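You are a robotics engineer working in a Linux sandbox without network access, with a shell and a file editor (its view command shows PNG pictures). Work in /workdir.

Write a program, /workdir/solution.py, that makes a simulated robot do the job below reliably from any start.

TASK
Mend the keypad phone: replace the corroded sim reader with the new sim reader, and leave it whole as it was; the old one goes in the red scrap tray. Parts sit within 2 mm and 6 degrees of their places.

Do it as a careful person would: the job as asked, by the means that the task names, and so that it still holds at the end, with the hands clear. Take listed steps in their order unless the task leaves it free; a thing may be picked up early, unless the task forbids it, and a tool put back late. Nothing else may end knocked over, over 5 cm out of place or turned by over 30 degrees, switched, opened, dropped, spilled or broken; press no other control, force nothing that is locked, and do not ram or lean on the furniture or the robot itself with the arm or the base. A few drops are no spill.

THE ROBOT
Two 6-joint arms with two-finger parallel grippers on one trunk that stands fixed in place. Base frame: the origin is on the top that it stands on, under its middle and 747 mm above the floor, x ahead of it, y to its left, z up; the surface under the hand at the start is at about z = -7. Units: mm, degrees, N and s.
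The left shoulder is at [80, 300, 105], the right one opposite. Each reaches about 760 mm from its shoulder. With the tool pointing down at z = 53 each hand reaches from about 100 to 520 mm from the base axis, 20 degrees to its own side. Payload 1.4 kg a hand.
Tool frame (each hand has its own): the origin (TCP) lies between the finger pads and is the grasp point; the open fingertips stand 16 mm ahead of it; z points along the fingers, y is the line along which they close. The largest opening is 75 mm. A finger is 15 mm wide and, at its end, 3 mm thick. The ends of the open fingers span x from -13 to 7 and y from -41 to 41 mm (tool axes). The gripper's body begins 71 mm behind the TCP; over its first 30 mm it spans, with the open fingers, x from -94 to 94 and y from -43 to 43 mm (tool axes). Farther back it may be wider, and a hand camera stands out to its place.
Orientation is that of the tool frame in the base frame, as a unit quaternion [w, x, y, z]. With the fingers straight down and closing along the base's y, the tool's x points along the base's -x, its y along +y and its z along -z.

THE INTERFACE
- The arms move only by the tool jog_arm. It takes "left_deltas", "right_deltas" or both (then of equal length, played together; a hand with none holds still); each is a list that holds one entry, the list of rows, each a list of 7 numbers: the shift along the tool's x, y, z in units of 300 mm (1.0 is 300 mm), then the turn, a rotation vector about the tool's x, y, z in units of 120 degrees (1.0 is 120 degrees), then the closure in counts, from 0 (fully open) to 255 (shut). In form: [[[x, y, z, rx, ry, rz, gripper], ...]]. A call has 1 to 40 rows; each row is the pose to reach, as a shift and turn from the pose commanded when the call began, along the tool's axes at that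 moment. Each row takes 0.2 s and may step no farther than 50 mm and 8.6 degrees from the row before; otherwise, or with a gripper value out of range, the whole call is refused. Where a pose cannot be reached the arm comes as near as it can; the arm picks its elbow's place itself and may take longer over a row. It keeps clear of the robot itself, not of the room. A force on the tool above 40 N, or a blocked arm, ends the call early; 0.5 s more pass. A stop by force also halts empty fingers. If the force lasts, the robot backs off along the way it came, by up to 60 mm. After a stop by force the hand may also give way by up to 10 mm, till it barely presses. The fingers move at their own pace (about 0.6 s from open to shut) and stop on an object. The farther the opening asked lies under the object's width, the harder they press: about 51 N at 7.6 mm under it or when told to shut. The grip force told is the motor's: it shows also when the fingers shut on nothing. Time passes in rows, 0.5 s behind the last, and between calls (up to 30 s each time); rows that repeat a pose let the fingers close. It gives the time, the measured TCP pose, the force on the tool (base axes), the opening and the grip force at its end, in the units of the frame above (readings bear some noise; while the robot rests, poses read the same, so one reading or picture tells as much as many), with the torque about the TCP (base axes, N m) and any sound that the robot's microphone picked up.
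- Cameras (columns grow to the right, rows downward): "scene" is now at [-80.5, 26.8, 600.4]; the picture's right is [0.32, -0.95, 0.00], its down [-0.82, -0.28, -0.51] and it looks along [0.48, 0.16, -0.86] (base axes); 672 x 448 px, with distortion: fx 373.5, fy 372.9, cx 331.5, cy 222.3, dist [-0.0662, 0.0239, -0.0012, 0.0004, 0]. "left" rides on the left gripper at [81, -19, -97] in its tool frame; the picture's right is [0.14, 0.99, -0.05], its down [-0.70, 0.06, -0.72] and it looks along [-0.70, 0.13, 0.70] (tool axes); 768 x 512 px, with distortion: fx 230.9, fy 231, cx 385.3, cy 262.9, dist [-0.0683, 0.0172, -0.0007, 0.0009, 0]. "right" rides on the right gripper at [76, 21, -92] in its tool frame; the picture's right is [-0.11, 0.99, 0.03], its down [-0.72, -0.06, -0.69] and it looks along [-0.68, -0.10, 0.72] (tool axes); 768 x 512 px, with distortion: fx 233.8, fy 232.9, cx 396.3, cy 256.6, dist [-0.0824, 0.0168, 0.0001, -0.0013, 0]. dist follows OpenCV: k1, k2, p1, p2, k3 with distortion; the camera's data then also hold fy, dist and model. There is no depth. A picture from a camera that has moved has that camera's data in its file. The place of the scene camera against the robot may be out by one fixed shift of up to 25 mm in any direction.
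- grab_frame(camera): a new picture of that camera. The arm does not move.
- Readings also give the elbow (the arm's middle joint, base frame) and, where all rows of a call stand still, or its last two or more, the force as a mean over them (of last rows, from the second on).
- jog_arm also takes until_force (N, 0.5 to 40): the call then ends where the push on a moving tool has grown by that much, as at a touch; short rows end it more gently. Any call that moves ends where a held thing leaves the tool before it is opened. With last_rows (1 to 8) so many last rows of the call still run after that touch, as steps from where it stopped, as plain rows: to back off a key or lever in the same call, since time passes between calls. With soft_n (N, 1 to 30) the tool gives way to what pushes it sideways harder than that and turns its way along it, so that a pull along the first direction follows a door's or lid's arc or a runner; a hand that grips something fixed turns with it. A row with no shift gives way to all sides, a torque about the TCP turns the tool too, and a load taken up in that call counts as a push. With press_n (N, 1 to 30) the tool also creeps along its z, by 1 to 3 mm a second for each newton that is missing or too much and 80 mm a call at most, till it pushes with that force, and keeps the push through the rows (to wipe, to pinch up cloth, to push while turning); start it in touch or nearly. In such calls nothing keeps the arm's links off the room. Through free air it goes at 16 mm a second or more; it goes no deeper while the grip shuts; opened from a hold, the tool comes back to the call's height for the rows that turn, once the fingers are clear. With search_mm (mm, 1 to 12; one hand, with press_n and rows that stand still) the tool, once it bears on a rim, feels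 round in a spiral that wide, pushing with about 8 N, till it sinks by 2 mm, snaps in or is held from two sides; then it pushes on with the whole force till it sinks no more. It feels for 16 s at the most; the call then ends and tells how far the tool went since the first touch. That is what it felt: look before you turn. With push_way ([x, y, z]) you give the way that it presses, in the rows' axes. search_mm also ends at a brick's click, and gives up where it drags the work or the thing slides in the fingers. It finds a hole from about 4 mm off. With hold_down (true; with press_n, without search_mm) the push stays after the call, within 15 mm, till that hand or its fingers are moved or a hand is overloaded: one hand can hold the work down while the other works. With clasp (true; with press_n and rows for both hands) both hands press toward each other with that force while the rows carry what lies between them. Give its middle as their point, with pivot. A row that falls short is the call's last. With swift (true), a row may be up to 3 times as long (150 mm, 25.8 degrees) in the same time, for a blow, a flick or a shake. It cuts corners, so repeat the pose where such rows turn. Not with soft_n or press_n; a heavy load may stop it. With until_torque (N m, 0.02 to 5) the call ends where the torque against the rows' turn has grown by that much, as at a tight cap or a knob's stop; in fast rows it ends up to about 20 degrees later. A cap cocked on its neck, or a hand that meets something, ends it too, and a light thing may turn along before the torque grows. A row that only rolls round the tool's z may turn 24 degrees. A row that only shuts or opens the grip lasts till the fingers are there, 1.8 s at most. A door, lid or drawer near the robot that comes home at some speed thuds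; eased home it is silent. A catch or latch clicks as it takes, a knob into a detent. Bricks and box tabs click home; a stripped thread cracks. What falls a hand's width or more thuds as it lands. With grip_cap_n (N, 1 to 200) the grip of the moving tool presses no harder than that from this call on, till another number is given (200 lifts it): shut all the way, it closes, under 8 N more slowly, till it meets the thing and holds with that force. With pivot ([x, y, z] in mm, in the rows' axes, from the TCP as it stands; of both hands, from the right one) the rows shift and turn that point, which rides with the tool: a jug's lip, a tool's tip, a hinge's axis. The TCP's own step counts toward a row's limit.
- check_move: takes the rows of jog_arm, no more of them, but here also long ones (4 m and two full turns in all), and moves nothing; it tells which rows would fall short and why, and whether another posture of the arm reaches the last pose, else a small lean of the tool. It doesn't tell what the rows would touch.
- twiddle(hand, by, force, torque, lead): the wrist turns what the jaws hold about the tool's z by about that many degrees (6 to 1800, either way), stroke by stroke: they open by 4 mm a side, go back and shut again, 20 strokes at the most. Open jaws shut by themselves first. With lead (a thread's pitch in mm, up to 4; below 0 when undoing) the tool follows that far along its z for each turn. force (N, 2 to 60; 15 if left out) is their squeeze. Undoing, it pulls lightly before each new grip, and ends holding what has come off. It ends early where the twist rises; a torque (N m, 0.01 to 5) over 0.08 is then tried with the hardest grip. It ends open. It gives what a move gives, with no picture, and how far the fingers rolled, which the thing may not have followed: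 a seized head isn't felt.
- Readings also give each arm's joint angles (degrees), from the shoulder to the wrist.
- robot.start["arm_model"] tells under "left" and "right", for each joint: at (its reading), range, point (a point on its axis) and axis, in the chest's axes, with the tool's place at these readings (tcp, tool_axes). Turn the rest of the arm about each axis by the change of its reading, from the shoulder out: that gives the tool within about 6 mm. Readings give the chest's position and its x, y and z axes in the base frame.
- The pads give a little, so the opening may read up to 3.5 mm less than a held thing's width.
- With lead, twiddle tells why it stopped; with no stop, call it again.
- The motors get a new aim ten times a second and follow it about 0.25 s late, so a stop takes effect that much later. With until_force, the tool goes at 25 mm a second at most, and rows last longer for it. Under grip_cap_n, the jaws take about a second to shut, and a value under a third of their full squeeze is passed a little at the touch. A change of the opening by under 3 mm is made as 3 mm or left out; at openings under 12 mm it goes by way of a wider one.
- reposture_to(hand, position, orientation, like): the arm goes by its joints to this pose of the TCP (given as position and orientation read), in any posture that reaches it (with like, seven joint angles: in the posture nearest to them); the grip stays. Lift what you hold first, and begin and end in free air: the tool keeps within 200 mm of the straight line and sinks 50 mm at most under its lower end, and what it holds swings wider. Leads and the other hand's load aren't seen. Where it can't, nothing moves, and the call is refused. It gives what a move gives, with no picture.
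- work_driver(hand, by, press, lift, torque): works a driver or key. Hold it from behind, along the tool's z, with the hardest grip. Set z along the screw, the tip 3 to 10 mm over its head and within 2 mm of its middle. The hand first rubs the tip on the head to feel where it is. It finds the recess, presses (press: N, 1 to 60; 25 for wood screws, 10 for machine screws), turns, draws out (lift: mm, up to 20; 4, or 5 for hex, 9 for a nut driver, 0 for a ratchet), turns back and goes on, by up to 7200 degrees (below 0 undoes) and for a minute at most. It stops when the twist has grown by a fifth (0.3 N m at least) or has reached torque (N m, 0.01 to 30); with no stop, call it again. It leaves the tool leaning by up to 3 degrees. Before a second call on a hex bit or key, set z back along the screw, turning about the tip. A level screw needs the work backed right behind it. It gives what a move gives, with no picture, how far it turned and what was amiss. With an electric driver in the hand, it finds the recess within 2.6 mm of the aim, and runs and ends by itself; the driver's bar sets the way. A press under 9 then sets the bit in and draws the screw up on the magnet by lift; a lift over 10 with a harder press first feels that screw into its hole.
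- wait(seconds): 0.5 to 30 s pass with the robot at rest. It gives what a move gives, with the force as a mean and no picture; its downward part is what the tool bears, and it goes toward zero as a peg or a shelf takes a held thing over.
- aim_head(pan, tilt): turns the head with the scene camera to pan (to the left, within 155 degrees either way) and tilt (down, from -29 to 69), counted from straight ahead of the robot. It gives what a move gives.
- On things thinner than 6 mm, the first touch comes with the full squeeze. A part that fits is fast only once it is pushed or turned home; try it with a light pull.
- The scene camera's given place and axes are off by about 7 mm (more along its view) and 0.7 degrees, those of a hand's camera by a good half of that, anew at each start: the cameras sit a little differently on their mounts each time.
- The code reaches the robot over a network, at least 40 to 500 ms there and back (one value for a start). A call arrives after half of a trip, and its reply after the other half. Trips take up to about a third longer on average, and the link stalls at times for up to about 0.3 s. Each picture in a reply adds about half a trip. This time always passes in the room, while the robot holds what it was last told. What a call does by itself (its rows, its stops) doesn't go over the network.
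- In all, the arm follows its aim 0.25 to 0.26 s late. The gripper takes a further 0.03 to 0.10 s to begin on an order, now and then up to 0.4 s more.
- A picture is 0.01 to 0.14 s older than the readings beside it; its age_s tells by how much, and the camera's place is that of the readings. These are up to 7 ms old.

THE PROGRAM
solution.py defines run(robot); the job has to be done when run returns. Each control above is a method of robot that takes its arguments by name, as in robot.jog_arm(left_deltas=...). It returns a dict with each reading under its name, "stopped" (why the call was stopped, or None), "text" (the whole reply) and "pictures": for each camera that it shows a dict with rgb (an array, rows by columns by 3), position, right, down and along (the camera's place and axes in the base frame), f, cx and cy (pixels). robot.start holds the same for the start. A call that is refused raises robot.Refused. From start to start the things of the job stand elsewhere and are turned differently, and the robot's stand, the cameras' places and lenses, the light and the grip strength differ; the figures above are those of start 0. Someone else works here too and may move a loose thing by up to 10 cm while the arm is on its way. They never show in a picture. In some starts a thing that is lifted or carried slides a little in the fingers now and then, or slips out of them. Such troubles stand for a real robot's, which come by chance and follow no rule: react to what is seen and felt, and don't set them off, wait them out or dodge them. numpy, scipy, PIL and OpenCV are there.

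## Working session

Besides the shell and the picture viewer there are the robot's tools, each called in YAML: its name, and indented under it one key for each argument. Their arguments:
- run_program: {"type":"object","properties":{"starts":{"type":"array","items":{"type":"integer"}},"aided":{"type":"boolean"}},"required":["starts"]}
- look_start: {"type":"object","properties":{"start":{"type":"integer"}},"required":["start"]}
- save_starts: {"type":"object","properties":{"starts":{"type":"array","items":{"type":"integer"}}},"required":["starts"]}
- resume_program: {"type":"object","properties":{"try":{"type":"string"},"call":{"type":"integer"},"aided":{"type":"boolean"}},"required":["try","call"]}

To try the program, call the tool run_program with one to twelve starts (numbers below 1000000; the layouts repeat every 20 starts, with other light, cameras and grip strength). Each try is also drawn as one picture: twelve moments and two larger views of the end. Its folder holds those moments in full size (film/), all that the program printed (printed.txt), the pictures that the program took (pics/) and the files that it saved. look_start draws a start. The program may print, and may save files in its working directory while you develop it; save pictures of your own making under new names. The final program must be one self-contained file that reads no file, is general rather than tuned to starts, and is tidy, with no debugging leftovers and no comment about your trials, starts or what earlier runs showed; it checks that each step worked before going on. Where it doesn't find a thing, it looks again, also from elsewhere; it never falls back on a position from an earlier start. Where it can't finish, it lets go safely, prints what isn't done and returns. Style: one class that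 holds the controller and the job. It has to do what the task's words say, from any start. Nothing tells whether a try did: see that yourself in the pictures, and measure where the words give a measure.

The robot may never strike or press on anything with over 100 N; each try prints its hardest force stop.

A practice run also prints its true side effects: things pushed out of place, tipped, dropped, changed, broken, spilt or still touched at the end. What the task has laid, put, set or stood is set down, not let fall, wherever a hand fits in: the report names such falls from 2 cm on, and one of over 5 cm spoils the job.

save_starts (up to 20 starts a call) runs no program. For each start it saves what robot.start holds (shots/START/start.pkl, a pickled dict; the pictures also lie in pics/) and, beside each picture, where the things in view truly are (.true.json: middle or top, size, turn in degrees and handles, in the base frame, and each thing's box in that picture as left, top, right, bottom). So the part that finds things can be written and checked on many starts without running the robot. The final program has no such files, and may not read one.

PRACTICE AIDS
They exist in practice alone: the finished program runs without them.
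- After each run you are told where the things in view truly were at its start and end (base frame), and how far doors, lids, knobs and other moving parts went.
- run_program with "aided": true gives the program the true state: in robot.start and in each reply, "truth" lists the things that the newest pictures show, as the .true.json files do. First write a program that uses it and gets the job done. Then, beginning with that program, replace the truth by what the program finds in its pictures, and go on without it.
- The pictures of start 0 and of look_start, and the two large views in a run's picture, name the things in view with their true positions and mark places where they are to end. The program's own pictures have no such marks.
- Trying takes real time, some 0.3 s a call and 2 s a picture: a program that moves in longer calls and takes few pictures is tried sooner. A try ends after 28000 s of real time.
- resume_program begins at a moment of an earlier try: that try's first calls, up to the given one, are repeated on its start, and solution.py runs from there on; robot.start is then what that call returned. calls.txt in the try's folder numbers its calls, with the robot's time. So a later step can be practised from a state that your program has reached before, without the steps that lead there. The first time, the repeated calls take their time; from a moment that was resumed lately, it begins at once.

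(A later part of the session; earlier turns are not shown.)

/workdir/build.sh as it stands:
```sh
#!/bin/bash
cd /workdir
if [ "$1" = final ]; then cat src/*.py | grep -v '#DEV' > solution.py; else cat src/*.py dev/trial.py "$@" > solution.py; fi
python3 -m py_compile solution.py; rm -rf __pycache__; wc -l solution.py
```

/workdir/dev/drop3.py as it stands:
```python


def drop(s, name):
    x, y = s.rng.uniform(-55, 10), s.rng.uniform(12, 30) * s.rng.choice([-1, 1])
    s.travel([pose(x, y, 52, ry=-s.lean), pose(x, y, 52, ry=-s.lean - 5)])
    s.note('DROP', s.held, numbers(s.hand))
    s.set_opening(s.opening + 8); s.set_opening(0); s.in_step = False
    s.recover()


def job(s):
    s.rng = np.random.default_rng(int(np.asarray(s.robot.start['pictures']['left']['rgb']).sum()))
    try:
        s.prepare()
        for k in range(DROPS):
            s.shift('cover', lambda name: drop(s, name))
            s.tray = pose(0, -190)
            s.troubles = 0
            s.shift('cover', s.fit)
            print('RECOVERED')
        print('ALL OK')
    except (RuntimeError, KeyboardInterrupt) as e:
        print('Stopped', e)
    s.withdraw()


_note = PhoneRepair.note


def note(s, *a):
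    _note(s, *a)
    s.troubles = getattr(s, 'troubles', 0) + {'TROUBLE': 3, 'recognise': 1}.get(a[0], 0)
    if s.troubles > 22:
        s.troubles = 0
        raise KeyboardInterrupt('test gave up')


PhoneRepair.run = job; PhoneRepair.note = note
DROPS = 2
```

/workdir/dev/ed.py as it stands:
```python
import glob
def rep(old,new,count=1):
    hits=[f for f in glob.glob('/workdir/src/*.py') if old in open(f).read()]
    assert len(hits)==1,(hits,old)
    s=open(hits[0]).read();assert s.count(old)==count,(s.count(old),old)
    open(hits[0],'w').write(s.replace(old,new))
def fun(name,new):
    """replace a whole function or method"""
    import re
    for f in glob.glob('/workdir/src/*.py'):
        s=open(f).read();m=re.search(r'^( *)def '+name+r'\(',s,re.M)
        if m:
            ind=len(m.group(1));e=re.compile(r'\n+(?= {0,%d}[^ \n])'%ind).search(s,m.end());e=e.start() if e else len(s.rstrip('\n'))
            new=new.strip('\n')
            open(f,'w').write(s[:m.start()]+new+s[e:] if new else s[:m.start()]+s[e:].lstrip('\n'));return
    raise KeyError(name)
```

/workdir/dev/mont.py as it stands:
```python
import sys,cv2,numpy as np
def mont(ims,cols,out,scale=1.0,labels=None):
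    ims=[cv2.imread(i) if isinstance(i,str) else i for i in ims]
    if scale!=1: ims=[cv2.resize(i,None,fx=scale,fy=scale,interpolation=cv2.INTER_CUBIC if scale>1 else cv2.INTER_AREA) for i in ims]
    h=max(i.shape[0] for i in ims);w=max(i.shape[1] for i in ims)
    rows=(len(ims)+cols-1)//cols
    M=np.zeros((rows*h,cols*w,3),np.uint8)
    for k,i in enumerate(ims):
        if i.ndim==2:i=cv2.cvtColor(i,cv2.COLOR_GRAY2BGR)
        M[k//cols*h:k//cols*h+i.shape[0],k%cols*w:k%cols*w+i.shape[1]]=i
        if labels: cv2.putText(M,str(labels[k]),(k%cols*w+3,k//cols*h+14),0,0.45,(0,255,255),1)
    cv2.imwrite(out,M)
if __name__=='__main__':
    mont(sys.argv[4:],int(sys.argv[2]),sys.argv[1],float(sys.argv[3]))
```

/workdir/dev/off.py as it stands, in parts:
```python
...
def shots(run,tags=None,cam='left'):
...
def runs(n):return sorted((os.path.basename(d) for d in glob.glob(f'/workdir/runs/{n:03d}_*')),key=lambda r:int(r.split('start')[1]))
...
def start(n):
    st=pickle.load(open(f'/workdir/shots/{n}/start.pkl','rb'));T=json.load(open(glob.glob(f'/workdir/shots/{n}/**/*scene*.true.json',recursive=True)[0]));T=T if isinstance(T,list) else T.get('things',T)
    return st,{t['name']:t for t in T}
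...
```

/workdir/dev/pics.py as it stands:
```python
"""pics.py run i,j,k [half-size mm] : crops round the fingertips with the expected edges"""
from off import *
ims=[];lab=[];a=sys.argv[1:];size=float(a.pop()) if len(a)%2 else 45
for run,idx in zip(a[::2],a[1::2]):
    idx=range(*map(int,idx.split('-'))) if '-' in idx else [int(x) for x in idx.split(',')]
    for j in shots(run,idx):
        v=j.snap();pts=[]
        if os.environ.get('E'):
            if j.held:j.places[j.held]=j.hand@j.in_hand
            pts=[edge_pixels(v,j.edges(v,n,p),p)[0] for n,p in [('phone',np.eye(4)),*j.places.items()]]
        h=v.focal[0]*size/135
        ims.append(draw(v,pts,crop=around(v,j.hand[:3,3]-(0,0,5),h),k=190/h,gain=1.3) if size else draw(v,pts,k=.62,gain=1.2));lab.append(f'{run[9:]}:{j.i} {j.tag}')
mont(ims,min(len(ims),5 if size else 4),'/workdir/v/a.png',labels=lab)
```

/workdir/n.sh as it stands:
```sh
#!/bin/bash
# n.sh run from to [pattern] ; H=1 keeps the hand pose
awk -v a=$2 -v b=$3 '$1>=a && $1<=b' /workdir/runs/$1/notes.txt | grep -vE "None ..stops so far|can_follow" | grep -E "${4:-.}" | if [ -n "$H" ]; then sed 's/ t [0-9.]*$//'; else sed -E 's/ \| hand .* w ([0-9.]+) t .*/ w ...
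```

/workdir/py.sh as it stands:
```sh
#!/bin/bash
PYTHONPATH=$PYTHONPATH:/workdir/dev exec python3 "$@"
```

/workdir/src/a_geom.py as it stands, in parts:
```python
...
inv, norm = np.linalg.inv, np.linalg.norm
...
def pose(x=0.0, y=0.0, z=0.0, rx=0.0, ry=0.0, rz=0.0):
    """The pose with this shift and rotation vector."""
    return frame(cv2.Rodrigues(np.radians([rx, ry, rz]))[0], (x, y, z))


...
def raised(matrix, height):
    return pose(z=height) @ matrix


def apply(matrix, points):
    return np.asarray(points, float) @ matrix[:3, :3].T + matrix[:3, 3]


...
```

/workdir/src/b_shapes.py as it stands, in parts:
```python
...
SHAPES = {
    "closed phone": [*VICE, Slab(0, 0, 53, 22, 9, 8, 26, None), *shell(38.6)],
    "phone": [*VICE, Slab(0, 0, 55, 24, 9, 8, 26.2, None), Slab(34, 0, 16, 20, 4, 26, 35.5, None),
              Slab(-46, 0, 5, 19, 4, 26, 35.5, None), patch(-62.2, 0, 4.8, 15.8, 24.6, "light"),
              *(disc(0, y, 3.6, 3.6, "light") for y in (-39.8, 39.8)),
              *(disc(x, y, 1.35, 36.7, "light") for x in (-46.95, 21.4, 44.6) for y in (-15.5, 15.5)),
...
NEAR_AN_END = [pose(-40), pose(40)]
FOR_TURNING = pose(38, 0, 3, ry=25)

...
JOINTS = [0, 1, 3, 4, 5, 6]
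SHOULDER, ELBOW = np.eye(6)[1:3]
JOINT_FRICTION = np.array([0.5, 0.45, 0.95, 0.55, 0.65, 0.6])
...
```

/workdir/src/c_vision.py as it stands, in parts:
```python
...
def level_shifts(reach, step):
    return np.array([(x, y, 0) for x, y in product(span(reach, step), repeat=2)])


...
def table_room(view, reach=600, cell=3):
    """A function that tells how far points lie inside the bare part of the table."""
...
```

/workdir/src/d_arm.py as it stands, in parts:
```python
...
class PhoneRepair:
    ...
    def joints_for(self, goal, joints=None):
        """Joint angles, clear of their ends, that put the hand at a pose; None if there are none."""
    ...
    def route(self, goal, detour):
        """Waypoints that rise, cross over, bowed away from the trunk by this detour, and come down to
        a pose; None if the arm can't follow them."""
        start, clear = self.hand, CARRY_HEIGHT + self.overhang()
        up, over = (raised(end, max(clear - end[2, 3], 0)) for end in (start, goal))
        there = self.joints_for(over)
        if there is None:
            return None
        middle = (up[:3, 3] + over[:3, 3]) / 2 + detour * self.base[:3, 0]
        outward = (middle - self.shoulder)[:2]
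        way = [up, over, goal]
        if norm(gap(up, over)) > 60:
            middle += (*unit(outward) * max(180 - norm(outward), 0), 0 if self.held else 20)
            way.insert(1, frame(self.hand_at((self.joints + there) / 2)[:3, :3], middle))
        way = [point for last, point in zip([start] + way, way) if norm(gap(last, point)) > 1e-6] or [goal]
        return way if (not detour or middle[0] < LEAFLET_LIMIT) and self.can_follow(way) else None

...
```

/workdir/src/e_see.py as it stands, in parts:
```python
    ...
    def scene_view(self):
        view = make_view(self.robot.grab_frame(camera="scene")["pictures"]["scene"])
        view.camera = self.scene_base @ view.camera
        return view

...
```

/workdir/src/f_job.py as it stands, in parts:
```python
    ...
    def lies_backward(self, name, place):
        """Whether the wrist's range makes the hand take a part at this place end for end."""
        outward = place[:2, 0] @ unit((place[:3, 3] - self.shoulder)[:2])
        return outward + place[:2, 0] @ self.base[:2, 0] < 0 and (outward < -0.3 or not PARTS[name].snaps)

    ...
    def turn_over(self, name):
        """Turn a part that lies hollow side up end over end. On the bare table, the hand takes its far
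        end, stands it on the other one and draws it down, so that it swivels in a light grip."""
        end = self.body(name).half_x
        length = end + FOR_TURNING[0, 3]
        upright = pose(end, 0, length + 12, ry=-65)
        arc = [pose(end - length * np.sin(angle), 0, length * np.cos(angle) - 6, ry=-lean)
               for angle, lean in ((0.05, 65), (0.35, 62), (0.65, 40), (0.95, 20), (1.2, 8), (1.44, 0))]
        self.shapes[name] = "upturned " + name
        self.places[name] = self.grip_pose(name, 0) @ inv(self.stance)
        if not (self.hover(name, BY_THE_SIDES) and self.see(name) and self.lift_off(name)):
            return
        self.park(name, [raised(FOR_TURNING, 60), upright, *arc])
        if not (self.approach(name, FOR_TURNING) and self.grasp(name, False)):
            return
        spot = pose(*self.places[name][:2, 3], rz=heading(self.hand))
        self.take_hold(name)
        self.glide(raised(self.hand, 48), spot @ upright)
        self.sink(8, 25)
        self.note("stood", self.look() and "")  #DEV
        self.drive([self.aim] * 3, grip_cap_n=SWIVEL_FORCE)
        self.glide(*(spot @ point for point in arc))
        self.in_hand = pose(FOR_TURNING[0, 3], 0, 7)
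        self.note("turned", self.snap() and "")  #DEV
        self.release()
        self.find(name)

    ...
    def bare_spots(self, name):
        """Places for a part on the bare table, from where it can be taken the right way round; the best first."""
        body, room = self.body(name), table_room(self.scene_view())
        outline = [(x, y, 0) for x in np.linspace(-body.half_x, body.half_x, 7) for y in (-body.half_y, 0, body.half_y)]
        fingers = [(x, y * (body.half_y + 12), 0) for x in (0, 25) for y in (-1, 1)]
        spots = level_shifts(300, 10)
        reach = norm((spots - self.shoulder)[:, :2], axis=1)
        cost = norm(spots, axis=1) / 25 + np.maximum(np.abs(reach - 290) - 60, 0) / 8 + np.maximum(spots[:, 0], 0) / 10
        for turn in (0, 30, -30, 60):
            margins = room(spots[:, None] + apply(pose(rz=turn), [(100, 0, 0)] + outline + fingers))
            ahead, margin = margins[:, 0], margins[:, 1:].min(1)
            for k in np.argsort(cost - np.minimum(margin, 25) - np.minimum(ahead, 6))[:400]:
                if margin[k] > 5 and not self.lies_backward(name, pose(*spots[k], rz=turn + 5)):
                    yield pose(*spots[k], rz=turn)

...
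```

run_program:
  starts: [262,263,264,267,268,269,274,233]
  aided: true

```text
start 262: the program ran to its end; ended at 514 s after 298 calls; force stops 0; side effects: none; picture: runs/024_start262/film.png
truly, at the start (base frame, mm): new sim reader middle [357.0, 164.0, 14.0], turned -109.0 degrees; teal back cover middle [333.0, 27.0, 31.0], turned -89.0 degrees; scrap top [347.0, -166.0, 2.0], turned -74.0 degrees; spares rest middle [371.0, 206.0, 5.0], turned -109.0 degrees; red scrap tray middle [347.0, -166.0, 10.0], turned -74.0 degrees; leaflet middle [599.0, 82.0, 123.0], turned -100.0 degrees
truly, at the end (base frame, mm): white battery middle [319.0, 26.0, 33.0], turned -89.0 degrees; teal back cover middle [189.0, 119.0, 4.0], turned -59.0 degrees; scrap top [347.0, -166.0, 2.0], turned -74.0 degrees; spares rest middle [371.0, 206.0, 5.0], turned -109.0 degrees; red scrap tray middle [347.0, -166.0, 10.0], turned -74.0 degrees; leaflet middle [599.0, 82.0, 123.0], turned -100.0 degrees
RECOVERED
Trying the cover again: the top of the cover was not where it seemed.
Trying the cover again: the cover lay awkwardly and was first laid on the bare table.
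Trying the cover again: the fingers got no hold of the cover.
Trying the cover again: the fingers got no hold of the cover.
Trying the cover again: the fingers got no hold of the cover.
Trying the cover again: the fingers got no hold of the cover.
Stopped test gave up

start 263: the program ran to its end; ended at 583 s after 369 calls; force stops 0; side effects: none; picture: runs/024_start263/film.png
truly, at the start (base frame, mm): new sim reader middle [320.0, 186.0, 12.0], turned -81.0 degrees; teal back cover middle [242.0, 7.0, 26.0], turned -97.0 degrees; scrap top [230.0, -178.0, -2.0], turned -99.0 degrees; spares rest middle [313.0, 229.0, 2.0], turned -81.0 degrees; leaflet middle [505.0, -76.0, 134.0], turned -96.0 degrees; red scrap tray middle [230.0, -178.0, 7.0], turned -99.0 degrees
truly, at the end (base frame, mm): new sim reader middle [320.0, 186.0, 12.0], turned -81.0 degrees; teal back cover middle [242.0, 7.0, 26.0], turned -97.0 degrees; scrap top [230.0, -178.0, -2.0], turned -99.0 degrees; red scrap tray middle [230.0, -178.0, 7.0], turned -99.0 degrees; spares rest middle [313.0, 229.0, 2.0], turned -81.0 degrees; leaflet middle [505.0, -76.0, 134.0], turned -96.0 degrees
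Trying the cover again: the top of the cover was not where it seemed.
Trying the cover again: the cover lay awkwardly and was first laid on the bare table.
RECOVERED
RECOVERED
ALL OK

start 264: the program ran to its end; ended at 962 s after 600 calls; force stops 0; side effects: none; picture: runs/024_start264/film.png
truly, at the start (base frame, mm): new sim reader middle [307.0, 210.0, 17.0], turned -87.0 degrees; teal back cover middle [284.0, 14.0, 32.0], turned -120.0 degrees; scrap top [192.0, -140.0, 2.0], turned -120.0 degrees; spares rest middle [305.0, 256.0, 6.0], turned -87.0 degrees; red scrap tray middle [192.0, -140.0, 11.0], turned -120.0 degrees; leaflet middle [534.0, 4.0, 125.0], turned -119.0 degrees
truly, at the end (base frame, mm): new sim reader middle [307.0, 210.0, 17.0], turned -87.0 degrees; teal back cover middle [284.0, 14.0, 32.0], turned -120.0 degrees; scrap top [192.0, -140.0, 2.0], turned -120.0 degrees; red scrap tray middle [192.0, -140.0, 11.0], turned -120.0 degrees; leaflet middle [534.0, 4.0, 125.0], turned -119.0 degrees; spares rest middle [305.0, 256.0, 6.0], turned -87.0 degrees
Trying the cover again: the top of the cover was not where it seemed.
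Trying the cover again: the cover lay awkwardly and was first laid on the bare table.
RECOVERED
Trying the cover again: the top of the cover was not where it seemed.
Trying the cover again: the cover lay awkwardly and was first laid on the bare table.
Trying the cover again: the cover lay awkwardly and was first laid on the bare table.
RECOVERED
ALL OK

start 267: the program ran to its end; ended at 1085 s after 719 calls; force stops 0; side effects: none; picture: runs/024_start267/film.png
truly, at the start (base frame, mm): new sim reader middle [200.0, 187.0, 10.0], turned -114.0 degrees; teal back cover middle [321.0, 34.0, 26.0], turned -90.0 degrees; scrap top [333.0, -148.0, -4.0], turned -97.0 degrees; red scrap tray middle [333.0, -148.0, 4.0], turned -97.0 degrees; spares rest middle [218.0, 228.0, 0.0], turned -114.0 degrees; leaflet middle [562.0, -101.0, 117.0], turned -81.0 degrees
truly, at the end (base frame, mm): new sim reader middle [200.0, 187.0, 10.0], turned -114.0 degrees; white battery middle [308.0, 34.0, 28.0], turned -90.0 degrees; teal back cover middle [140.0, 89.0, -2.0], turned 90.0 degrees; scrap top [333.0, -148.0, -4.0], turned -97.0 degrees; spares rest middle [218.0, 228.0, 0.0], turned -114.0 degrees; red scrap tray middle [333.0, -148.0, 4.0], turned -97.0 degrees; leaflet middle [562.0, -101.0, 117.0], turned -81.0 degrees
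Trying the cover again: the top of the cover was not where it seemed.
Trying the cover again: the top of the cover was not where it seemed.
Trying the cover again: the top of the cover was not where it seemed.
Trying the cover again: the top of the cover was not where it seemed.
Trying the cover again: the top of the cover was not where it seemed.
Trying the cover again: the top of the cover was not where it seemed.
Stopped test gave up

start 268: the program ran to its end; ended at 407 s after 252 calls; force stops 0; side effects: none; picture: runs/024_start268/film.png
truly, at the start (base frame, mm): new sim reader middle [236.0, 86.0, 17.0], turned -55.0 degrees; teal back cover middle [302.0, -21.0, 32.0], turned -81.0 degrees; scrap top [278.0, -128.0, 3.0], turned -179.0 degrees; red scrap tray middle [278.0, -128.0, 11.0], turned -179.0 degrees; leaflet middle [508.0, 50.0, 125.0], turned -92.0 degrees; spares rest middle [209.0, 126.0, 7.0], turned -55.0 degrees
truly, at the end (base frame, mm): teal back cover middle [111.0, -81.0, 5.0], turned -81.0 degrees; scrap top [277.0, -129.0, 3.0], turned -179.0 degrees; red scrap tray middle [277.0, -129.0, 11.0], turned -179.0 degrees; spares rest middle [209.0, 126.0, 7.0], turned -55.0 degrees; leaflet middle [508.0, 50.0, 125.0], turned -92.0 degrees
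RECOVERED
Trying the cover again: the cover lay awkwardly and was first laid on the bare table.
Trying the cover again: the fingers got no hold of the cover.
Trying the cover again: the fingers got no hold of the cover.
Trying the cover again: the fingers got no hold of the cover.
Trying the cover again: the fingers got no hold of the cover.
Trying the cover again: the fingers got no hold of the cover.
Stopped test gave up

start 269: the program ran to its end; ended at 573 s after 349 calls; force stops 0; side effects: none; picture: runs/024_start269/film.png
truly, at the start (base frame, mm): new sim reader middle [169.0, 89.0, 14.0], turned -62.0 degrees; teal back cover middle [305.0, -40.0, 29.0], turned -77.0 degrees; scrap top [359.0, -227.0, 1.0], turned -72.0 degrees; red scrap tray middle [359.0, -227.0, 9.0], turned -72.0 degrees; leaflet middle [563.0, 68.0, 129.0], turned -79.0 degrees; spares rest middle [147.0, 130.0, 5.0], turned -62.0 degrees
truly, at the end (base frame, mm): new sim reader middle [169.0, 89.0, 14.0], turned -62.0 degrees; teal back cover middle [305.0, -40.0, 29.0], turned -77.0 degrees; scrap top [359.0, -227.0, 1.0], turned -72.0 degrees; red scrap tray middle [359.0, -227.0, 9.0], turned -72.0 degrees; spares rest middle [147.0, 130.0, 5.0], turned -62.0 degrees; leaflet middle [567.0, 69.0, 129.0], turned -80.0 degrees
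RECOVERED
Trying the cover again: the top of the cover was not where it seemed.
RECOVERED
ALL OK

start 274: the program ran to its end; ended at 406 s after 490 calls; force stops 0; side effects: none; picture: runs/024_start274/film.png
truly, at the start (base frame, mm): new sim reader middle [253.0, 172.0, 9.0], turned -81.0 degrees; teal back cover middle [340.0, -12.0, 24.0], turned -99.0 degrees; scrap top [319.0, -193.0, -5.0], turned -92.0 degrees; red scrap tray middle [319.0, -193.0, 4.0], turned -92.0 degrees; spares rest middle [246.0, 216.0, -1.0], turned -81.0 degrees; leaflet middle [576.0, 11.0, 120.0], turned -113.0 degrees
truly, at the end (base frame, mm): new sim reader middle [253.0, 172.0, 9.0], turned -81.0 degrees; white battery middle [326.0, -10.0, 26.0], turned -99.0 degrees; teal back cover middle [172.0, 56.0, -3.0], turned -69.0 degrees; scrap top [319.0, -193.0, -5.0], turned -92.0 degrees; spares rest middle [246.0, 216.0, -1.0], turned -81.0 degrees; red scrap tray middle [319.0, -193.0, 4.0], turned -92.0 degrees; leaflet middle [576.0, 11.0, 120.0], turned -113.0 degrees
Trying the cover again: the top of the cover was not where it seemed.
Trying the cover again: the cover lay awkwardly and was first laid on the bare table.
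Trying the cover again: the fingers got no hold of the cover.
Trying the cover again: the fingers got no hold of the cover.
Trying the cover again: the fingers got no hold of the cover.
Trying the cover again: the fingers got no hold of the cover.
Stopped test gave up

start 233: the program ran to its end; ended at 512 s after 331 calls; force stops 0; side effects: none; picture: runs/024_start233/film.png
truly, at the start (base frame, mm): new sim reader middle [241.0, 395.0, 14.0], turned -48.0 degrees; teal back cover middle [175.0, 186.0, 31.0], turned -76.0 degrees; scrap top [226.0, 3.0, 0.0], turned -77.0 degrees; spares rest middle [211.0, 428.0, 4.0], turned -48.0 degrees; leaflet middle [439.0, 115.0, 122.0], turned -68.0 degrees; red scrap tray middle [226.0, 3.0, 8.0], turned -77.0 degrees; power bank lid middle [393.0, -692.0, 13.0], turned -76.0 degrees; lid rest middle [393.0, -692.0, 3.0], turned -76.0 degrees
truly, at the end (base frame, mm): white battery middle [162.0, 183.0, 32.0], turned -76.0 degrees; teal back cover middle [152.0, 238.0, 21.0], turned 118.0 degrees; scrap top [226.0, 3.0, 0.0], turned -77.0 degrees; spares rest middle [211.0, 428.0, 4.0], turned -48.0 degrees; power bank lid middle [393.0, -692.0, 13.0], turned -76.0 degrees; lid rest middle [393.0, -692.0, 3.0], turned -76.0 degrees; purple cell middle [268.0, -745.0, 33.0], turned -68.0 degrees; purple cell middle [218.0, -758.0, 33.0], turned -80.0 degrees; purple cell middle [279.0, -791.0, 33.0], turned -57.0 degrees; purple cell middle [229.0, -803.0, 33.0], turned -72.0 degrees; cell stand middle [260.0, -821.0, 5.0], turned -76.0 degrees; purple cell middle [290.0, -837.0, 33.0], turned -60.0 degrees; red scrap tray middle [226.0, 3.0, 8.0], turned -77.0 degrees; purple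 cell middle [240.0, -850.0, 33.0], turned -75.0 degrees
RECOVERED
Stopped test gave up
```

```bash
cd /workdir && for s in 262 268 274; do n=$(grep "awkwardly" runs/024_start$s/notes.txt | tail -1 | cut -d' ' -f1); echo == $s; H=1 ./n.sh 024_start$s $((n-8)) $((n+22)) | grep -v " phone " | cut -c1-190 | head -12; done
```

```text
== 262
271 held 0.82 [-1.45 -0.42 11.39 -0.89 0.19 -179.79] free [-1.49 -0.44 11.49 -0.94 0.25 -179.79] | hand [-139.86 88.94 9.89 -0.23 -0.35 -149.86] F [-1.0, -0.3, 0.5] w 48.60
274 parked [-140.18 92.63 14.15 1.72 -0.12 30.25] | hand [-141.39 91.84 2.75 -0.63 2.26 -149.93] F [-2.2, 2.4, 4.2] w 48.60
277 see cover 0.91 1.47 0.99 [-140.29 92.76 13.67 -0.00 -0.60 30.24] [-0.12 0.13 -0.48 0.15 -0.58 0.00] | hand [-142.44 93.72 26.70 -0.78 3.05 -150.01] F [-0.3, 0.9, -0.8] w 62.60
277 TROUBLE cover the cover lay awkwardly and was first laid on the bare table | hand [-142.44 93.72 26.70 -0.78 3.05 -150.01] F [-0.3, 0.9, -0.8] w 62.60
281 TROUBLE cover the fingers got no hold of the cover | hand [-142.56 94.00 26.75 -0.80 3.15 -150.01] F [-0.9, -0.9, 0.2] w 65.50
285 TROUBLE cover the fingers got no hold of the cover | hand [-142.56 94.00 26.75 -0.80 3.15 -150.01] F [-1.6, -1.1, 0.6] w 65.50
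289 TROUBLE cover the fingers got no hold of the cover | hand [-142.56 94.00 26.75 -0.80 3.15 -150.01] F [-0.7, -0.7, -1.5] w 65.50
293 TROUBLE cover the fingers got no hold of the cover | hand [-142.56 94.00 26.75 -0.80 3.15 -150.01] F [0.2, -0.5, 0.1] w 65.50
297 TROUBLE cover the fingers got no hold of the cover | hand [-142.56 94.00 26.75 -0.80 3.15 -150.01] F [-0.1, -0.8, -0.5] w 65.50
== 268
222 held 0.87 [-4.50 -0.23 8.44 -2.65 0.74 -179.93] free [-4.50 -0.29 8.49 -2.59 1.59 -179.96] | hand [-202.39 -31.35 14.24 -0.05 -0.02 -178.92] F [-0.7, -1.9, 0.3] w 48.20
224 parked [-198.21 -29.34 17.10 0.42 -1.82 1.02] | hand [-202.68 -29.52 8.65 0.21 1.37 -179.00] F [0.0, 5.8, 4.6] w 48.20
227 see cover 0.85 1.37 0.99 [-198.36 -30.30 15.72 -0.63 -0.16 1.03] [-0.15 -0.96 -1.38 -0.63 -0.16 0.01] | hand [-202.62 -27.36 27.85 0.43 2.48 -179.02] F [0.3, 0.3, -0.8] w 62.20
227 TROUBLE cover the cover lay awkwardly and was first laid on the bare table | hand [-202.62 -27.36 27.85 0.43 2.48 -179.02] F [0.3, 0.3, -0.8] w 62.20
231 TROUBLE cover the fingers got no hold of the cover | hand [-202.92 -27.36 27.87 0.47 2.47 -179.08] F [0.2, -3.1, 0.8] w 65.30
235 TROUBLE cover the fingers got no hold of the cover | hand [-202.92 -27.36 27.87 0.47 2.47 -179.08] F [0.0, -1.9, 1.9] w 65.30
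239 TROUBLE cover the fingers got no hold of the cover | hand [-202.92 -27.36 27.87 0.47 2.47 -179.08] F [-0.4, -2.6, 1.1] w 65.30
243 TROUBLE cover the fingers got no hold of the cover | hand [-202.92 -27.36 27.87 0.47 2.47 -179.08] F [0.2, -2.0, -0.4] w 65.30
247 TROUBLE cover the fingers got no hold of the cover | hand [-202.92 -27.36 27.87 0.47 2.47 -179.08] F [-0.2, -1.8, 0.4] w 65.30
== 274
464 held 0.91 [1.56 -0.14 10.46 -5.12 -0.41 -179.89] free [1.55 -0.14 10.48 -5.13 -0.51 -179.89] | hand [-171.13 43.15 7.96 -4.26 -0.14 -149.57] F [1.3, -1.3, 0.2] w 48.00
466 parked [-173.29 44.33 13.02 2.24 0.28 30.26] | hand [-172.52 45.03 2.49 -4.55 1.51 -149.65] F [-1.9, 1.9, 4.9] w 48.00
469 see cover 0.90 1.45 0.99 [-173.81 44.86 11.98 0.80 -0.70 30.17] [-0.52 0.53 -1.03 0.94 -0.46 -0.09] | hand [-172.51 44.20 26.87 -4.49 1.29 -149.77] F [-0.2, 1.5, -0.8] w 62.00
469 TROUBLE cover the cover lay awkwardly and was first laid on the bare table | hand [-172.51 44.20 26.87 -4.49 1.29 -149.77] F [-0.2, 1.5, -0.8] w 62.00
473 TROUBLE cover the fingers got no hold of the cover | hand [-172.43 44.14 26.93 -4.47 1.28 -149.78] F [-1.7, 1.8, -0.7] w 65.10
477 TROUBLE cover the fingers got no hold of the cover | hand [-172.43 44.14 26.93 -4.47 1.28 -149.78] F [-0.8, 2.6, -1.3] w 65.10
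481 TROUBLE cover the fingers got no hold of the cover | hand [-172.43 44.14 26.93 -4.47 1.28 -149.78] F [-1.3, 1.2, 0.3] w 65.10
485 TROUBLE cover the fingers got no hold of the cover | hand [-172.43 44.14 26.93 -4.47 1.28 -149.78] F [-1.7, 1.3, -0.9] w 65.10
489 TROUBLE cover the fingers got no hold of the cover | hand [-172.43 44.14 26.93 -4.47 1.28 -149.78] F [-1.0, 1.6, -0.6] w 65.10
```

```bash
cd /workdir && ./n.sh 024_start267 30 290 "DROP|TROUBLE|turned|stood|recog|parked|top|hold|!" | cut -c1-150 | head -40; echo; n=$(grep DROP runs/024_start233/notes.txt | tail -1 | cut -d' ' -f1); ./n.sh 024_start233 $n 999 "DROP|TROUBLE|turned|stood|recog|parked|top|hold|pushed|!" | cut -c1-150 | head -24
```

```text
37 hold [1.35 -0.10 10.20 0.81 0.38 -0.41] w48.20
44 ! shift/pick/take/lift_off/pull None ['heard: pop']
48 DROP cover [-18.31 15.20 52.93 -0.12 -0.18 0.13] w48.20
61 recognise cover [1.09] [-21.74 37.27 28.54 -45.81 -1.45 17.90] w74.60
71 recognise cover [0.85] [-90.17 87.04 13.02 8.24 -1.27 -0.46] w75.00
71 recognise upturned cover [1.08] [-84.76 87.69 12.43 8.33 3.46 0.12] w75.00
87 top cover -9.63 [-3.79 1.93 -9.63 1.80 1.86 -0.29] w3.80
123 hold [2.57 -1.99 9.78 -0.09 -0.35 -0.04] w48.00
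134 parked [-181.41 53.29 12.67 1.73 0.97 -0.40] w48.00
181 TROUBLE cover the top of the cover was not where it seemed w60.00
200 top cover -9.50 [-3.32 4.97 -9.50 3.22 1.90 -0.33] w4.00
213 hold [0.05 -0.06 10.02 0.36 0.24 -0.37] w48.00
225 parked [-181.90 52.08 12.57 1.82 1.00 -0.23] w48.00
273 TROUBLE cover the top of the cover was not where it seemed w60.00

196 DROP cover [-18.94 21.69 52.54 -1.21 -0.98 -0.04] w49.90
209 recognise cover [0.41] [-8.08 49.21 6.23 8.54 3.02 -167.38] w75.10
209 recognise upturned cover [0.56] [-1.45 77.51 8.98 0.75 -0.15 14.46] w75.10
213 recognise cover [0.00] [46.00 9.86 8.37 -1.48 -2.00 179.61] w75.10
213 recognise upturned cover [0.59] [-13.60 68.97 22.15 23.96 2.75 14.36] w75.10
217 recognise cover [0.60] [-8.29 51.51 25.15 12.33 -5.95 -169.85] w75.10
217 recognise upturned cover [0.62] [-7.57 38.52 45.24 0.57 -0.88 13.75] w75.10
221 recognise cover [0.49] [-10.79 48.73 27.21 22.55 -46.70 -164.46] w75.10
221 recognise upturned cover [0.40] [-11.92 41.99 19.03 -1.41 2.12 15.49] w75.10
243 recognise cover [0.53] [0.09 54.64 31.50 -9.12 -3.03 12.85] w75.10
243 recognise upturned cover [0.67] [-4.14 42.05 41.48 1.83 -2.59 12.47] w75.10
247 recognise cover [0.65] [-60.23 -11.56 48.35 18.74 -15.09 -106.93] w75.10
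247 recognise upturned cover [0.59] [-58.51 -6.38 49.40 -16.27 -12.50 71.11] w75.10
251 recognise cover [0.00] [-29.97 -20.18 14.39 -1.04 -1.92 179.35] w75.10
251 recognise upturned cover [0.00] [-65.57 -190.40 28.50 0.05 0.04 -90.23] w75.10
255 recognise cover [0.00] [-130.07 114.65 20.64 1.59 -2.80 80.12] w75.10
255 recognise upturned cover [0.00] [-80.93 2.61 40.27 0.19 0.49 0.15] w75.10
273 ! shift/find/view_from_above/set_opening None ["left hand out of reach, approached as far as the arm can: row 2 (row 2: the arm would meet the rob
274 recognise cover [0.87] [-71.48 12.78 44.61 18.68 -40.80 -123.33] w75.10
274 recognise upturned cover [0.91] [-70.22 12.53 50.31 -35.48 -9.30 52.24] w75.10
281 ! shift/find/view_from_above/travel/glide None ["left hand out of reach, approached as far as the arm can: row 10 (row 10: the arm would meet the 
284 ! shift/find/view_from_above/travel/feel_slack None ["left hand out of reach, approached as far as the arm can: row 5 (row 5: the arm would meet t
288 recognise cover [0.00] [-33.87 -29.07 28.64 -0.34 -2.20 179.75] w75.10
288 recognise upturned cover [0.00] [21.08 -283.58 9.85 -0.16 0.42 0.93] w75.10
```

```bash
cd /workdir && H=1 ./n.sh 024_start267 134 181 | cut -c1-200; H=1 ./n.sh 024_start267 225 273 "servo|grip|rails"| cut -c1-200;  for s in 263 264 269; do n=$(grep " stood" runs/024_start$s/notes.txt | head -1 | cut -d' ' -f1); H=1 ./n.sh 024_start$s $((n-40)) $n "parked|see|servo|grip" | cut -c1-200; done; ./py.sh dev/pics.py 024_start267 137-181 70
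```

```text
134 parked [-181.41 53.29 12.67 1.73 0.97 -0.40] | hand [-184.05 53.50 2.53 1.39 1.20 -0.63] F [-0.7, 1.7, 3.6] w 48.00
137 see cover 0.86 1.11 0.99 [-184.68 53.70 11.79 -0.23 0.69 -0.86] [-3.27 0.41 -0.88 -0.23 0.69 -0.48] | hand [-184.68 54.04 24.84 1.50 1.27 -0.71] F [-0.3, 2.4, -1.5] w 62.00
141 see cover 0.90 1.16 0.99 [-183.65 56.49 10.28 -0.61 0.70 -0.95] [1.03 2.79 -1.50 -0.38 0.01 -0.08] | hand [-147.87 54.16 28.04 0.77 24.74 -0.85] F [-1.6, -0.1, -1.0] w 65.00
170 servo [-2.56 0.15 9.73 -0.67 0.23 -0.13] | hand [-148.22 56.01 12.71 -0.43 25.23 -1.21] F [-1.2, 2.3, 7.3] w 59.00
177 servo [-0.33 0.56 -1.02 0.24 -0.08 0.19] | hand [-144.73 55.21 16.26 -0.29 24.13 -0.87] F [1.1, -0.2, -0.2] w 50.00
179 rails [37.74 -0.83 2.80 0.51 24.37 0.41] | hand [-145.90 55.06 12.63 0.11 25.07 -0.66] F [-1.9, 3.4, 3.6] w 50.00
179 grip cover 48.55 10.30 | hand [-145.90 55.06 12.63 0.11 25.07 -0.66] F [-1.9, 3.4, 3.6] w 50.00
181 TROUBLE cover the top of the cover was not where it seemed | hand [-146.07 56.15 15.64 0.52 25.33 -0.54] F [1.2, -0.3, -0.9] w 60.00
261 servo [-1.90 -0.67 8.57 -0.96 -0.20 -0.18] | hand [-147.13 55.11 11.70 -0.84 24.79 -0.66] F [-1.7, 0.6, 5.5] w 60.00
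268 servo [0.39 0.14 -0.11 -0.05 -0.40 -0.22] | hand [-143.60 54.74 17.32 -0.63 23.81 -0.68] F [0.3, 0.3, -0.2] w 51.00
271 rails [38.14 0.28 2.67 1.37 23.90 0.06] | hand [-145.05 56.12 12.51 0.22 24.77 -0.48] F [-1.8, 2.2, 3.7] w 50.80
271 grip cover 48.55 10.30 | hand [-145.05 56.12 12.51 0.22 24.77 -0.48] F [-1.8, 2.2, 3.7] w 50.80
117 servo [-5.29 3.53 3.89 0.29 1.01 -0.09] | hand [-38.80 83.04 -0.88 0.34 0.99 5.45] F [0.3, 1.5, 3.2] w 58.40
118 grip cover 47.85 10.30 | hand [-38.86 82.98 -0.86 0.32 1.01 5.45] F [-0.4, 0.7, 1.1] w 47.20
134 parked [-93.78 112.56 9.87 2.18 1.98 0.19] | hand [-99.86 111.91 1.11 2.27 2.44 -0.24] F [-2.8, 2.9, 3.7] w 47.20
137 see cover 0.81 1.04 0.99 [-95.14 112.45 6.03 0.04 -1.69 -0.80] [-1.36 -0.11 -3.85 0.05 -1.69 -1.02] | hand [-101.77 116.35 21.32 3.10 2.68 -0.22] F [-1.3, 1.0, -1.4] w 62.40
141 see cover 0.82 1.05 0.98 [-99.06 112.95 11.47 -0.79 0.24 -0.17] [-3.92 0.50 5.44 -0.83 1.93 0.61] | hand [-55.92 111.16 23.70 0.30 24.49 -0.64] F [0.1, -1.3, 0.8] w 62.40
147 servo [0.18 -0.03 0.16 0.16 -0.23 0.06] | hand [-60.88 112.80 4.33 0.18 24.77 -0.08] F [-0.7, 1.1, -0.4] w 59.40
148 grip cover 47.85 10.30 | hand [-60.88 112.80 4.33 0.18 24.77 -0.08] F [0.3, -0.1, -0.2] w 47.20
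113 servo [0.28 -0.23 2.37 -0.45 -1.12 -0.05] | hand [-31.02 -77.89 -1.17 -0.42 -1.14 -3.32] F [-1.8, 2.5, -0.4] w 59.90
114 grip cover 48.75 10.30 | hand [-30.99 -77.91 -1.08 -0.42 -1.15 -3.32] F [-0.2, -0.2, 0.0] w 48.20
129 parked [-203.89 -36.80 12.27 1.67 3.79 0.21] | hand [-204.74 -37.37 2.88 1.51 2.06 0.47] F [-3.4, 3.9, 4.2] w 48.20
132 see cover 0.85 1.09 0.99 [-206.79 -36.92 11.15 0.62 1.80 0.52] [-2.90 -0.12 -1.12 0.62 1.80 0.25] | hand [-206.11 -36.45 25.23 1.79 2.38 0.48] F [-0.3, 1.4, -1.4] w 62.20
136 see cover 0.75 0.97 0.98 [-208.87 -36.61 10.66 -1.07 4.49 0.47] [-2.08 0.31 -0.49 -1.71 2.68 -0.00] | hand [-169.51 -35.85 28.01 0.43 24.80 0.75] F [-2.7, 1.5, -0.3] w 65.20
143 servo [0.39 0.03 0.16 0.12 -0.76 -0.12] | hand [-170.48 -36.29 3.51 0.04 24.24 0.33] F [0.7, 0.1, 0.3] w 59.40
144 grip cover 48.75 10.30 | hand [-170.47 -36.28 3.52 0.05 24.24 0.33] F [-0.3, -0.5, 1.2] w 48.40
226 see cover 0.91 1.17 0.99 [37.74 130.32 9.94 0.05 -0.09 29.55] [-1.38 -0.31 -1.52 0.07 -0.07 -0.17] | hand [36.56 135.67 23.89 3.35 -0.27 29.82] F [1.1, -1.0, -0.4] w 61.20
230 see cover 0.83 1.06 0.99 [36.64 131.42 11.67 -1.98 -0.96 29.45] [-1.10 1.11 1.73 -1.73 -1.34 -0.10] | hand [69.83 149.27 26.74 -6.02 24.06 29.19] F [-2.4, -0.3, -0.5] w 61.20
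232 ! shift/pick/take/turn_over/grasp/straddle/servo/settle/step_joints None ['the left forearm leant on something, up to 10 N']
233 ! shift/pick/take/turn_over/grasp/straddle/servo/settle/step_joints None ['the left forearm leant on something, up to 6 N']
234 ! shift/pick/take/turn_over/grasp/straddle/servo/settle/step_joints None ['the left forearm leant on something, up to 8 N']
235 ! shift/pick/take/turn_over/grasp/straddle/servo/settle/step_joints None ['the left forearm leant on something, up to 10 N']
236 ! shift/pick/take/turn_over/grasp/straddle/servo/settle/step_joints None ['the left forearm leant on something, up to 6 N']
237 ! shift/pick/take/turn_over/grasp/straddle/servo/settle/step_joints None ['the left forearm leant on something, up to 6 N']
239 ! shift/pick/take/turn_over/grasp/straddle/servo/settle/step_joints None ['the left forearm leant on something, up to 7 N']
240 ! shift/pick/take/turn_over/grasp/straddle/servo/settle/step_joints None ['the left forearm leant on something, up to 7 N']
241 ! shift/pick/take/turn_over/grasp/straddle/servo/settle/step_joints None ['the left forearm leant on something, up to 6 N']
242 ! shift/pick/take/turn_over/grasp/straddle/servo/settle/step_joints None ['the left forearm leant on something, up to 8 N']
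243 ! shift/pick/take/turn_over/grasp/straddle/servo/settle/step_joints None ['the left forearm leant on something, up to 7 N']
244 ! shift/pick/take/turn_over/grasp/straddle/servo/settle/step_joints None ['the left forearm leant on something, up to 7 N']
246 ! shift/pick/take/turn_over/grasp/straddle/servo/settle/step_joints None ['the left forearm leant on something, up to 5 N']
248 ! shift/pick/take/turn_over/grasp/straddle/servo/settle/step_joints None ['the left forearm leant on something, up to 5 N']
253 ! shift/pick/take/turn_over/grasp/straddle/servo/settle/step_joints None ['the left forearm leant on something, up to 4 N']
255 ! shift/pick/take/turn_over/grasp/straddle/servo/settle/step_joints None ['the left forearm leant on something, up to 6 N']
256 ! shift/pick/take/turn_over/grasp/straddle/servo/settle/step_joints None ['the left forearm leant on something, up to 4 N']
258 servo [0.17 -0.12 -0.01 -0.09 -1.01 0.29] | hand [69.90 149.99 4.36 -6.83 23.47 29.18] F [-0.4, 0.8, -1.4] w 58.10
259 grip cover 46.74 10.30 | hand [69.89 149.96 4.37 -6.84 23.48 29.18] F [-0.2, -0.1, -0.2] w 46.00
```

View /workdir/v/a.png

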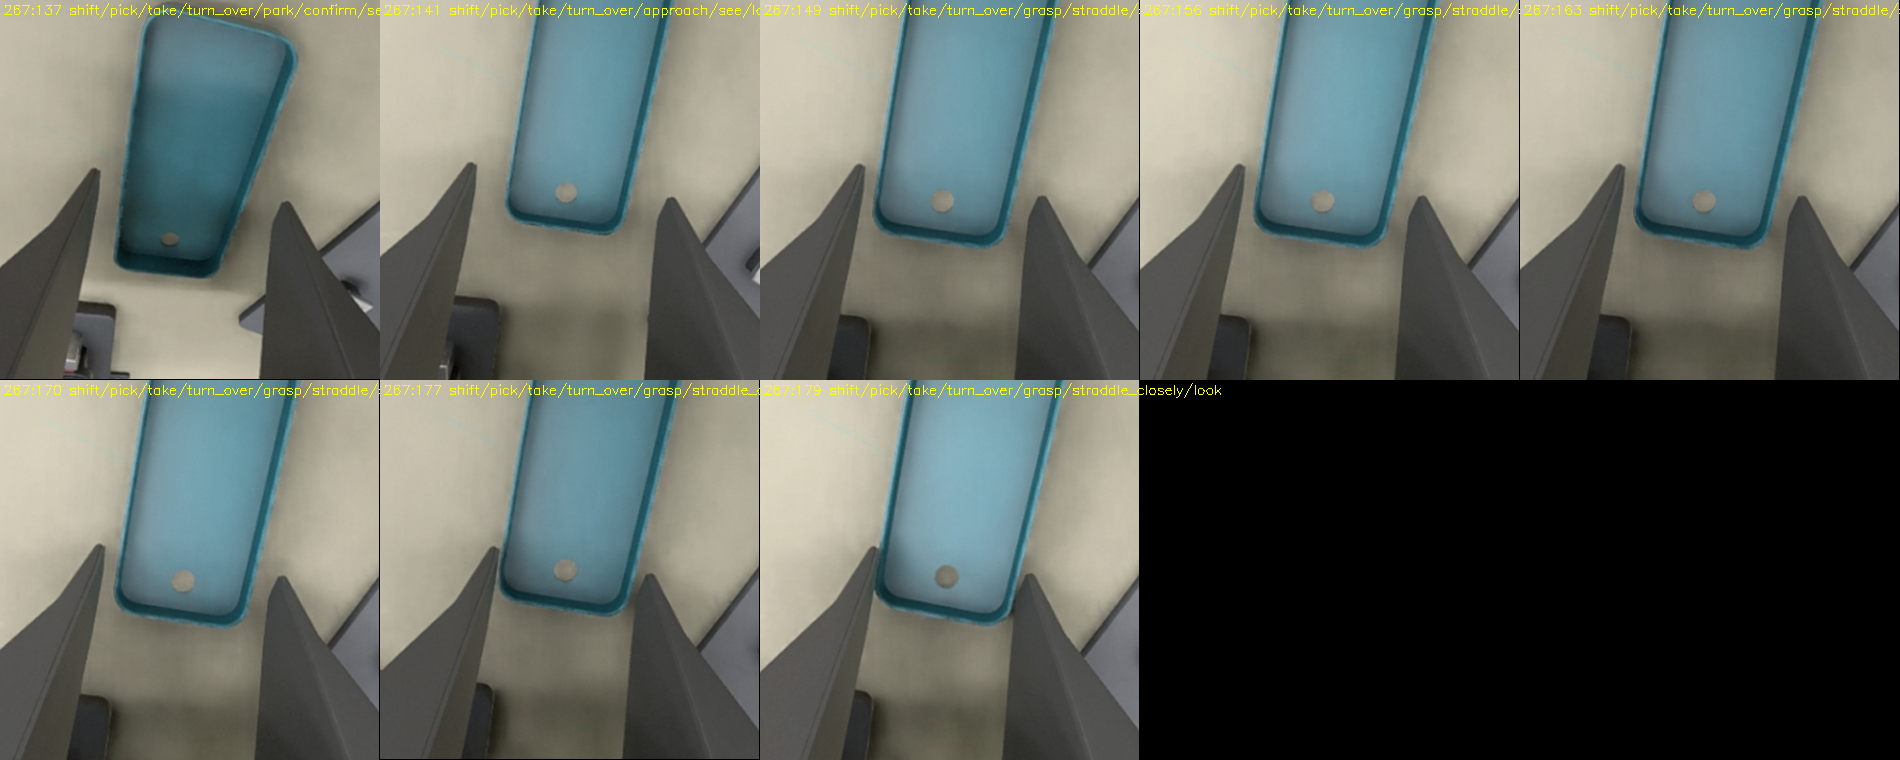

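```bash
cd /workdir && cat > dev/t1.py <<'E'
from off import *
seen=set()
for r in runs(23)+runs(21)+runs(19)+runs(24):
    k=int(r.split('start')[1])%20
    if k in seen or not os.path.exists(f'/workdir/runs/{r}/log.pkl'):continue
    js=shots(r,'bare_spots',cam='scene')
    if not js:continue
    seen.add(k);j=js[-1] if not r.startswith('024') else js[0];j.shapes={n:n for n in SHAPES}
    body,room=j.body('cover'),table_room(j.scene_view())
    end=body.half_x;length=end+38
    later=[raised(FOR_TURNING,60),pose(end,0,length+12,ry=-65)]+[pose(end-length*np.sin(a),0,length*np.cos(a)-6,ry=-l) for a,l in ((0.05,65),(.35,62),(.65,40),(.95,20),(1.2,8),(1.44,0))]
    outline=[(x,y,0) for x in np.linspace(-body.half_x,body.half_x,7) for y in (-body.half_y,0,body.half_y)]
    spots=level_shifts(300,20);out=[]
    for xs in ((0,25),(0,25,60,90),(0,25,60,90,120)):
      fingers=[(x,y*(body.half_y+12),0) for x in xs for y in (-1,0,1)];n=[]
      for turn in (0,30,-30,60):
        m=room(spots[:,None]+apply(pose(rz=turn),outline+fingers)).min(1);c=0
        for s in spots[(m>5)&(spots[:,0]<=-20)&(norm((spots-j.shoulder)[:,:2],axis=1)<480)]:
            P=pose(*s,rz=turn)
            if j.lies_backward('cover',P@pose(rz=5)):continue
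            if apply(inv(j.base)@P,(-45,0,0))[0]<60:continue
            q=j.joints
            for p in later[:2]+later[-3::2]:
                q=j.joints_for(P@p,q)
                if q is None:break
            c+=q is not None
        n.append(c)
      out.append(n)
    print(k,out,flush=True)
E
./py.sh dev/t1.py
```

```text
4 [[3, 6, 7, 0], [1, 0, 4, 0], [0, 0, 2, 0]]
6 [[4, 0, 0, 0], [0, 0, 0, 0], [0, 0, 0, 0]]
8 [[0, 0, 0, 0], [0, 0, 0, 0], [0, 0, 0, 0]]
14 [[0, 0, 0, 0], [0, 0, 0, 0], [0, 0, 0, 0]]
0 [[5, 0, 5, 0], [1, 0, 0, 0], [1, 0, 0, 0]]
2 [[17, 11, 3, 2], [10, 3, 1, 0], [1, 0, 0, 0]]
5 [[1, 0, 1, 0], [0, 0, 0, 0], [0, 0, 0, 0]]
7 [[8, 0, 5, 0], [2, 0, 2, 0], [0, 0, 1, 0]]
9 [[0, 0, 0, 0], [0, 0, 0, 0], [0, 0, 0, 0]]
13 [[0, 0, 0, 0], [0, 0, 0, 0], [0, 0, 0, 0]]
17 [[0, 0, 0, 0], [0, 0, 0, 0], [0, 0, 0, 0]]
3 [[15, 7, 4, 0], [5, 0, 1, 0], [2, 0, 0, 0]]
```

```bash
cd /workdir && cat > dev/p26.py <<'E'
from ed import *
rep("FOR_TURNING = pose(38, 0, 3, ry=25)","FOR_TURNING = pose(38, 0, 2, ry=12)")
rep('''        upright = pose(end, 0, length + 12, ry=-65)
        arc = [pose(end - length * np.sin(angle), 0, length * np.cos(angle) - 6, ry=-lean)
               for angle, lean in ((0.05, 65), (0.35, 62), (0.65, 40), (0.95, 20), (1.2, 8), (1.44, 0))]
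''','''        arc = [pose(end, z=-6, ry=-angle) @ pose(z=length, ry=angle - lean)
               for angle, lean in ((-12, 65), (3, 65), (20, 62), (37, 40), (54, 20), (69, 8), (82.5, 0))]
        upright = raised(arc[0], 18)
''')
rep('''        there = self.joints_for(over)
''','''        there = self.joints_for(over, self.joints * (1 - ROLL))
''')
rep("SHOULDER, ELBOW = np.eye(6)[1:3]","SHOULDER, ELBOW, ROLL = np.eye(6)[[1, 2, 5]]")
rep('''            margins = room(spots[:, None] + apply(pose(rz=turn), [(100, 0, 0)] + outline + fingers))
            ahead, margin = margins[:, 0], margins[:, 1:].min(1)
''','''            margin, ahead = (room(spots[:, None] + apply(pose(rz=turn), points)).min(1)
                             for points in (outline + fingers, [(100, 0, 0), (75, -35, 0), (75, 35, 0)]))
''')
E
./py.sh dev/p26.py; cat > dev/t1.py <<'E'
from off import *
st,_=start(0);print(st['arm_model']['left']['range'])
E
./py.sh dev/t1.py; ./py.sh dev/pics.py 024_start233 209,213,217,221 0
```

```text
[[-148.0, 173.0], [-88.0, 118.0], [0.0, 0.0], [2.0, 175.0], [-88.0, 88.0], [2.0, 178.0], [-118.0, 118.0]]
```

View /workdir/v/a.png

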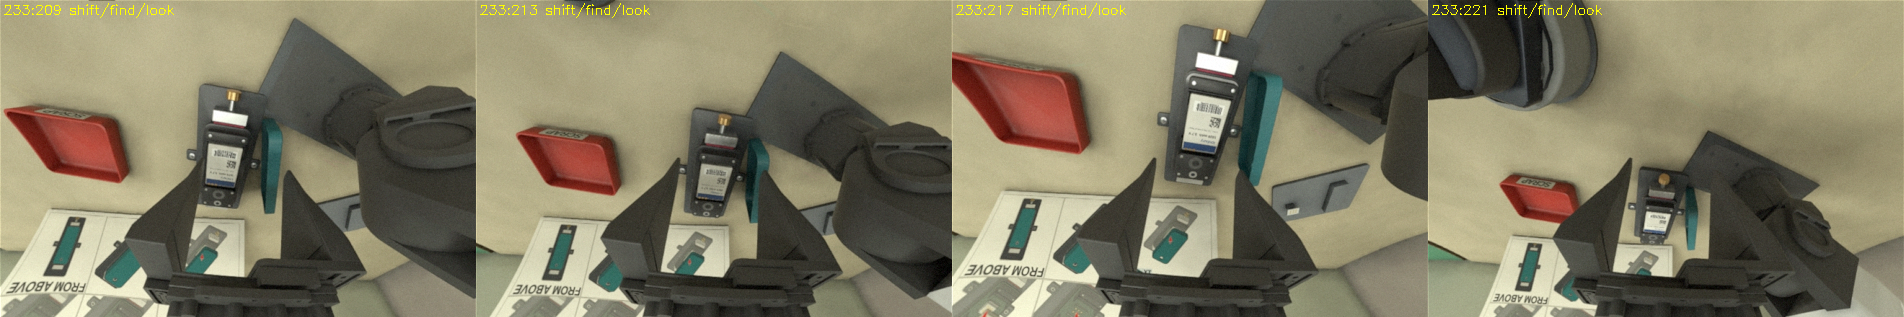

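```bash
cd /workdir && ./build.sh dev/drop3.py
```

```text
1613 solution.py
```

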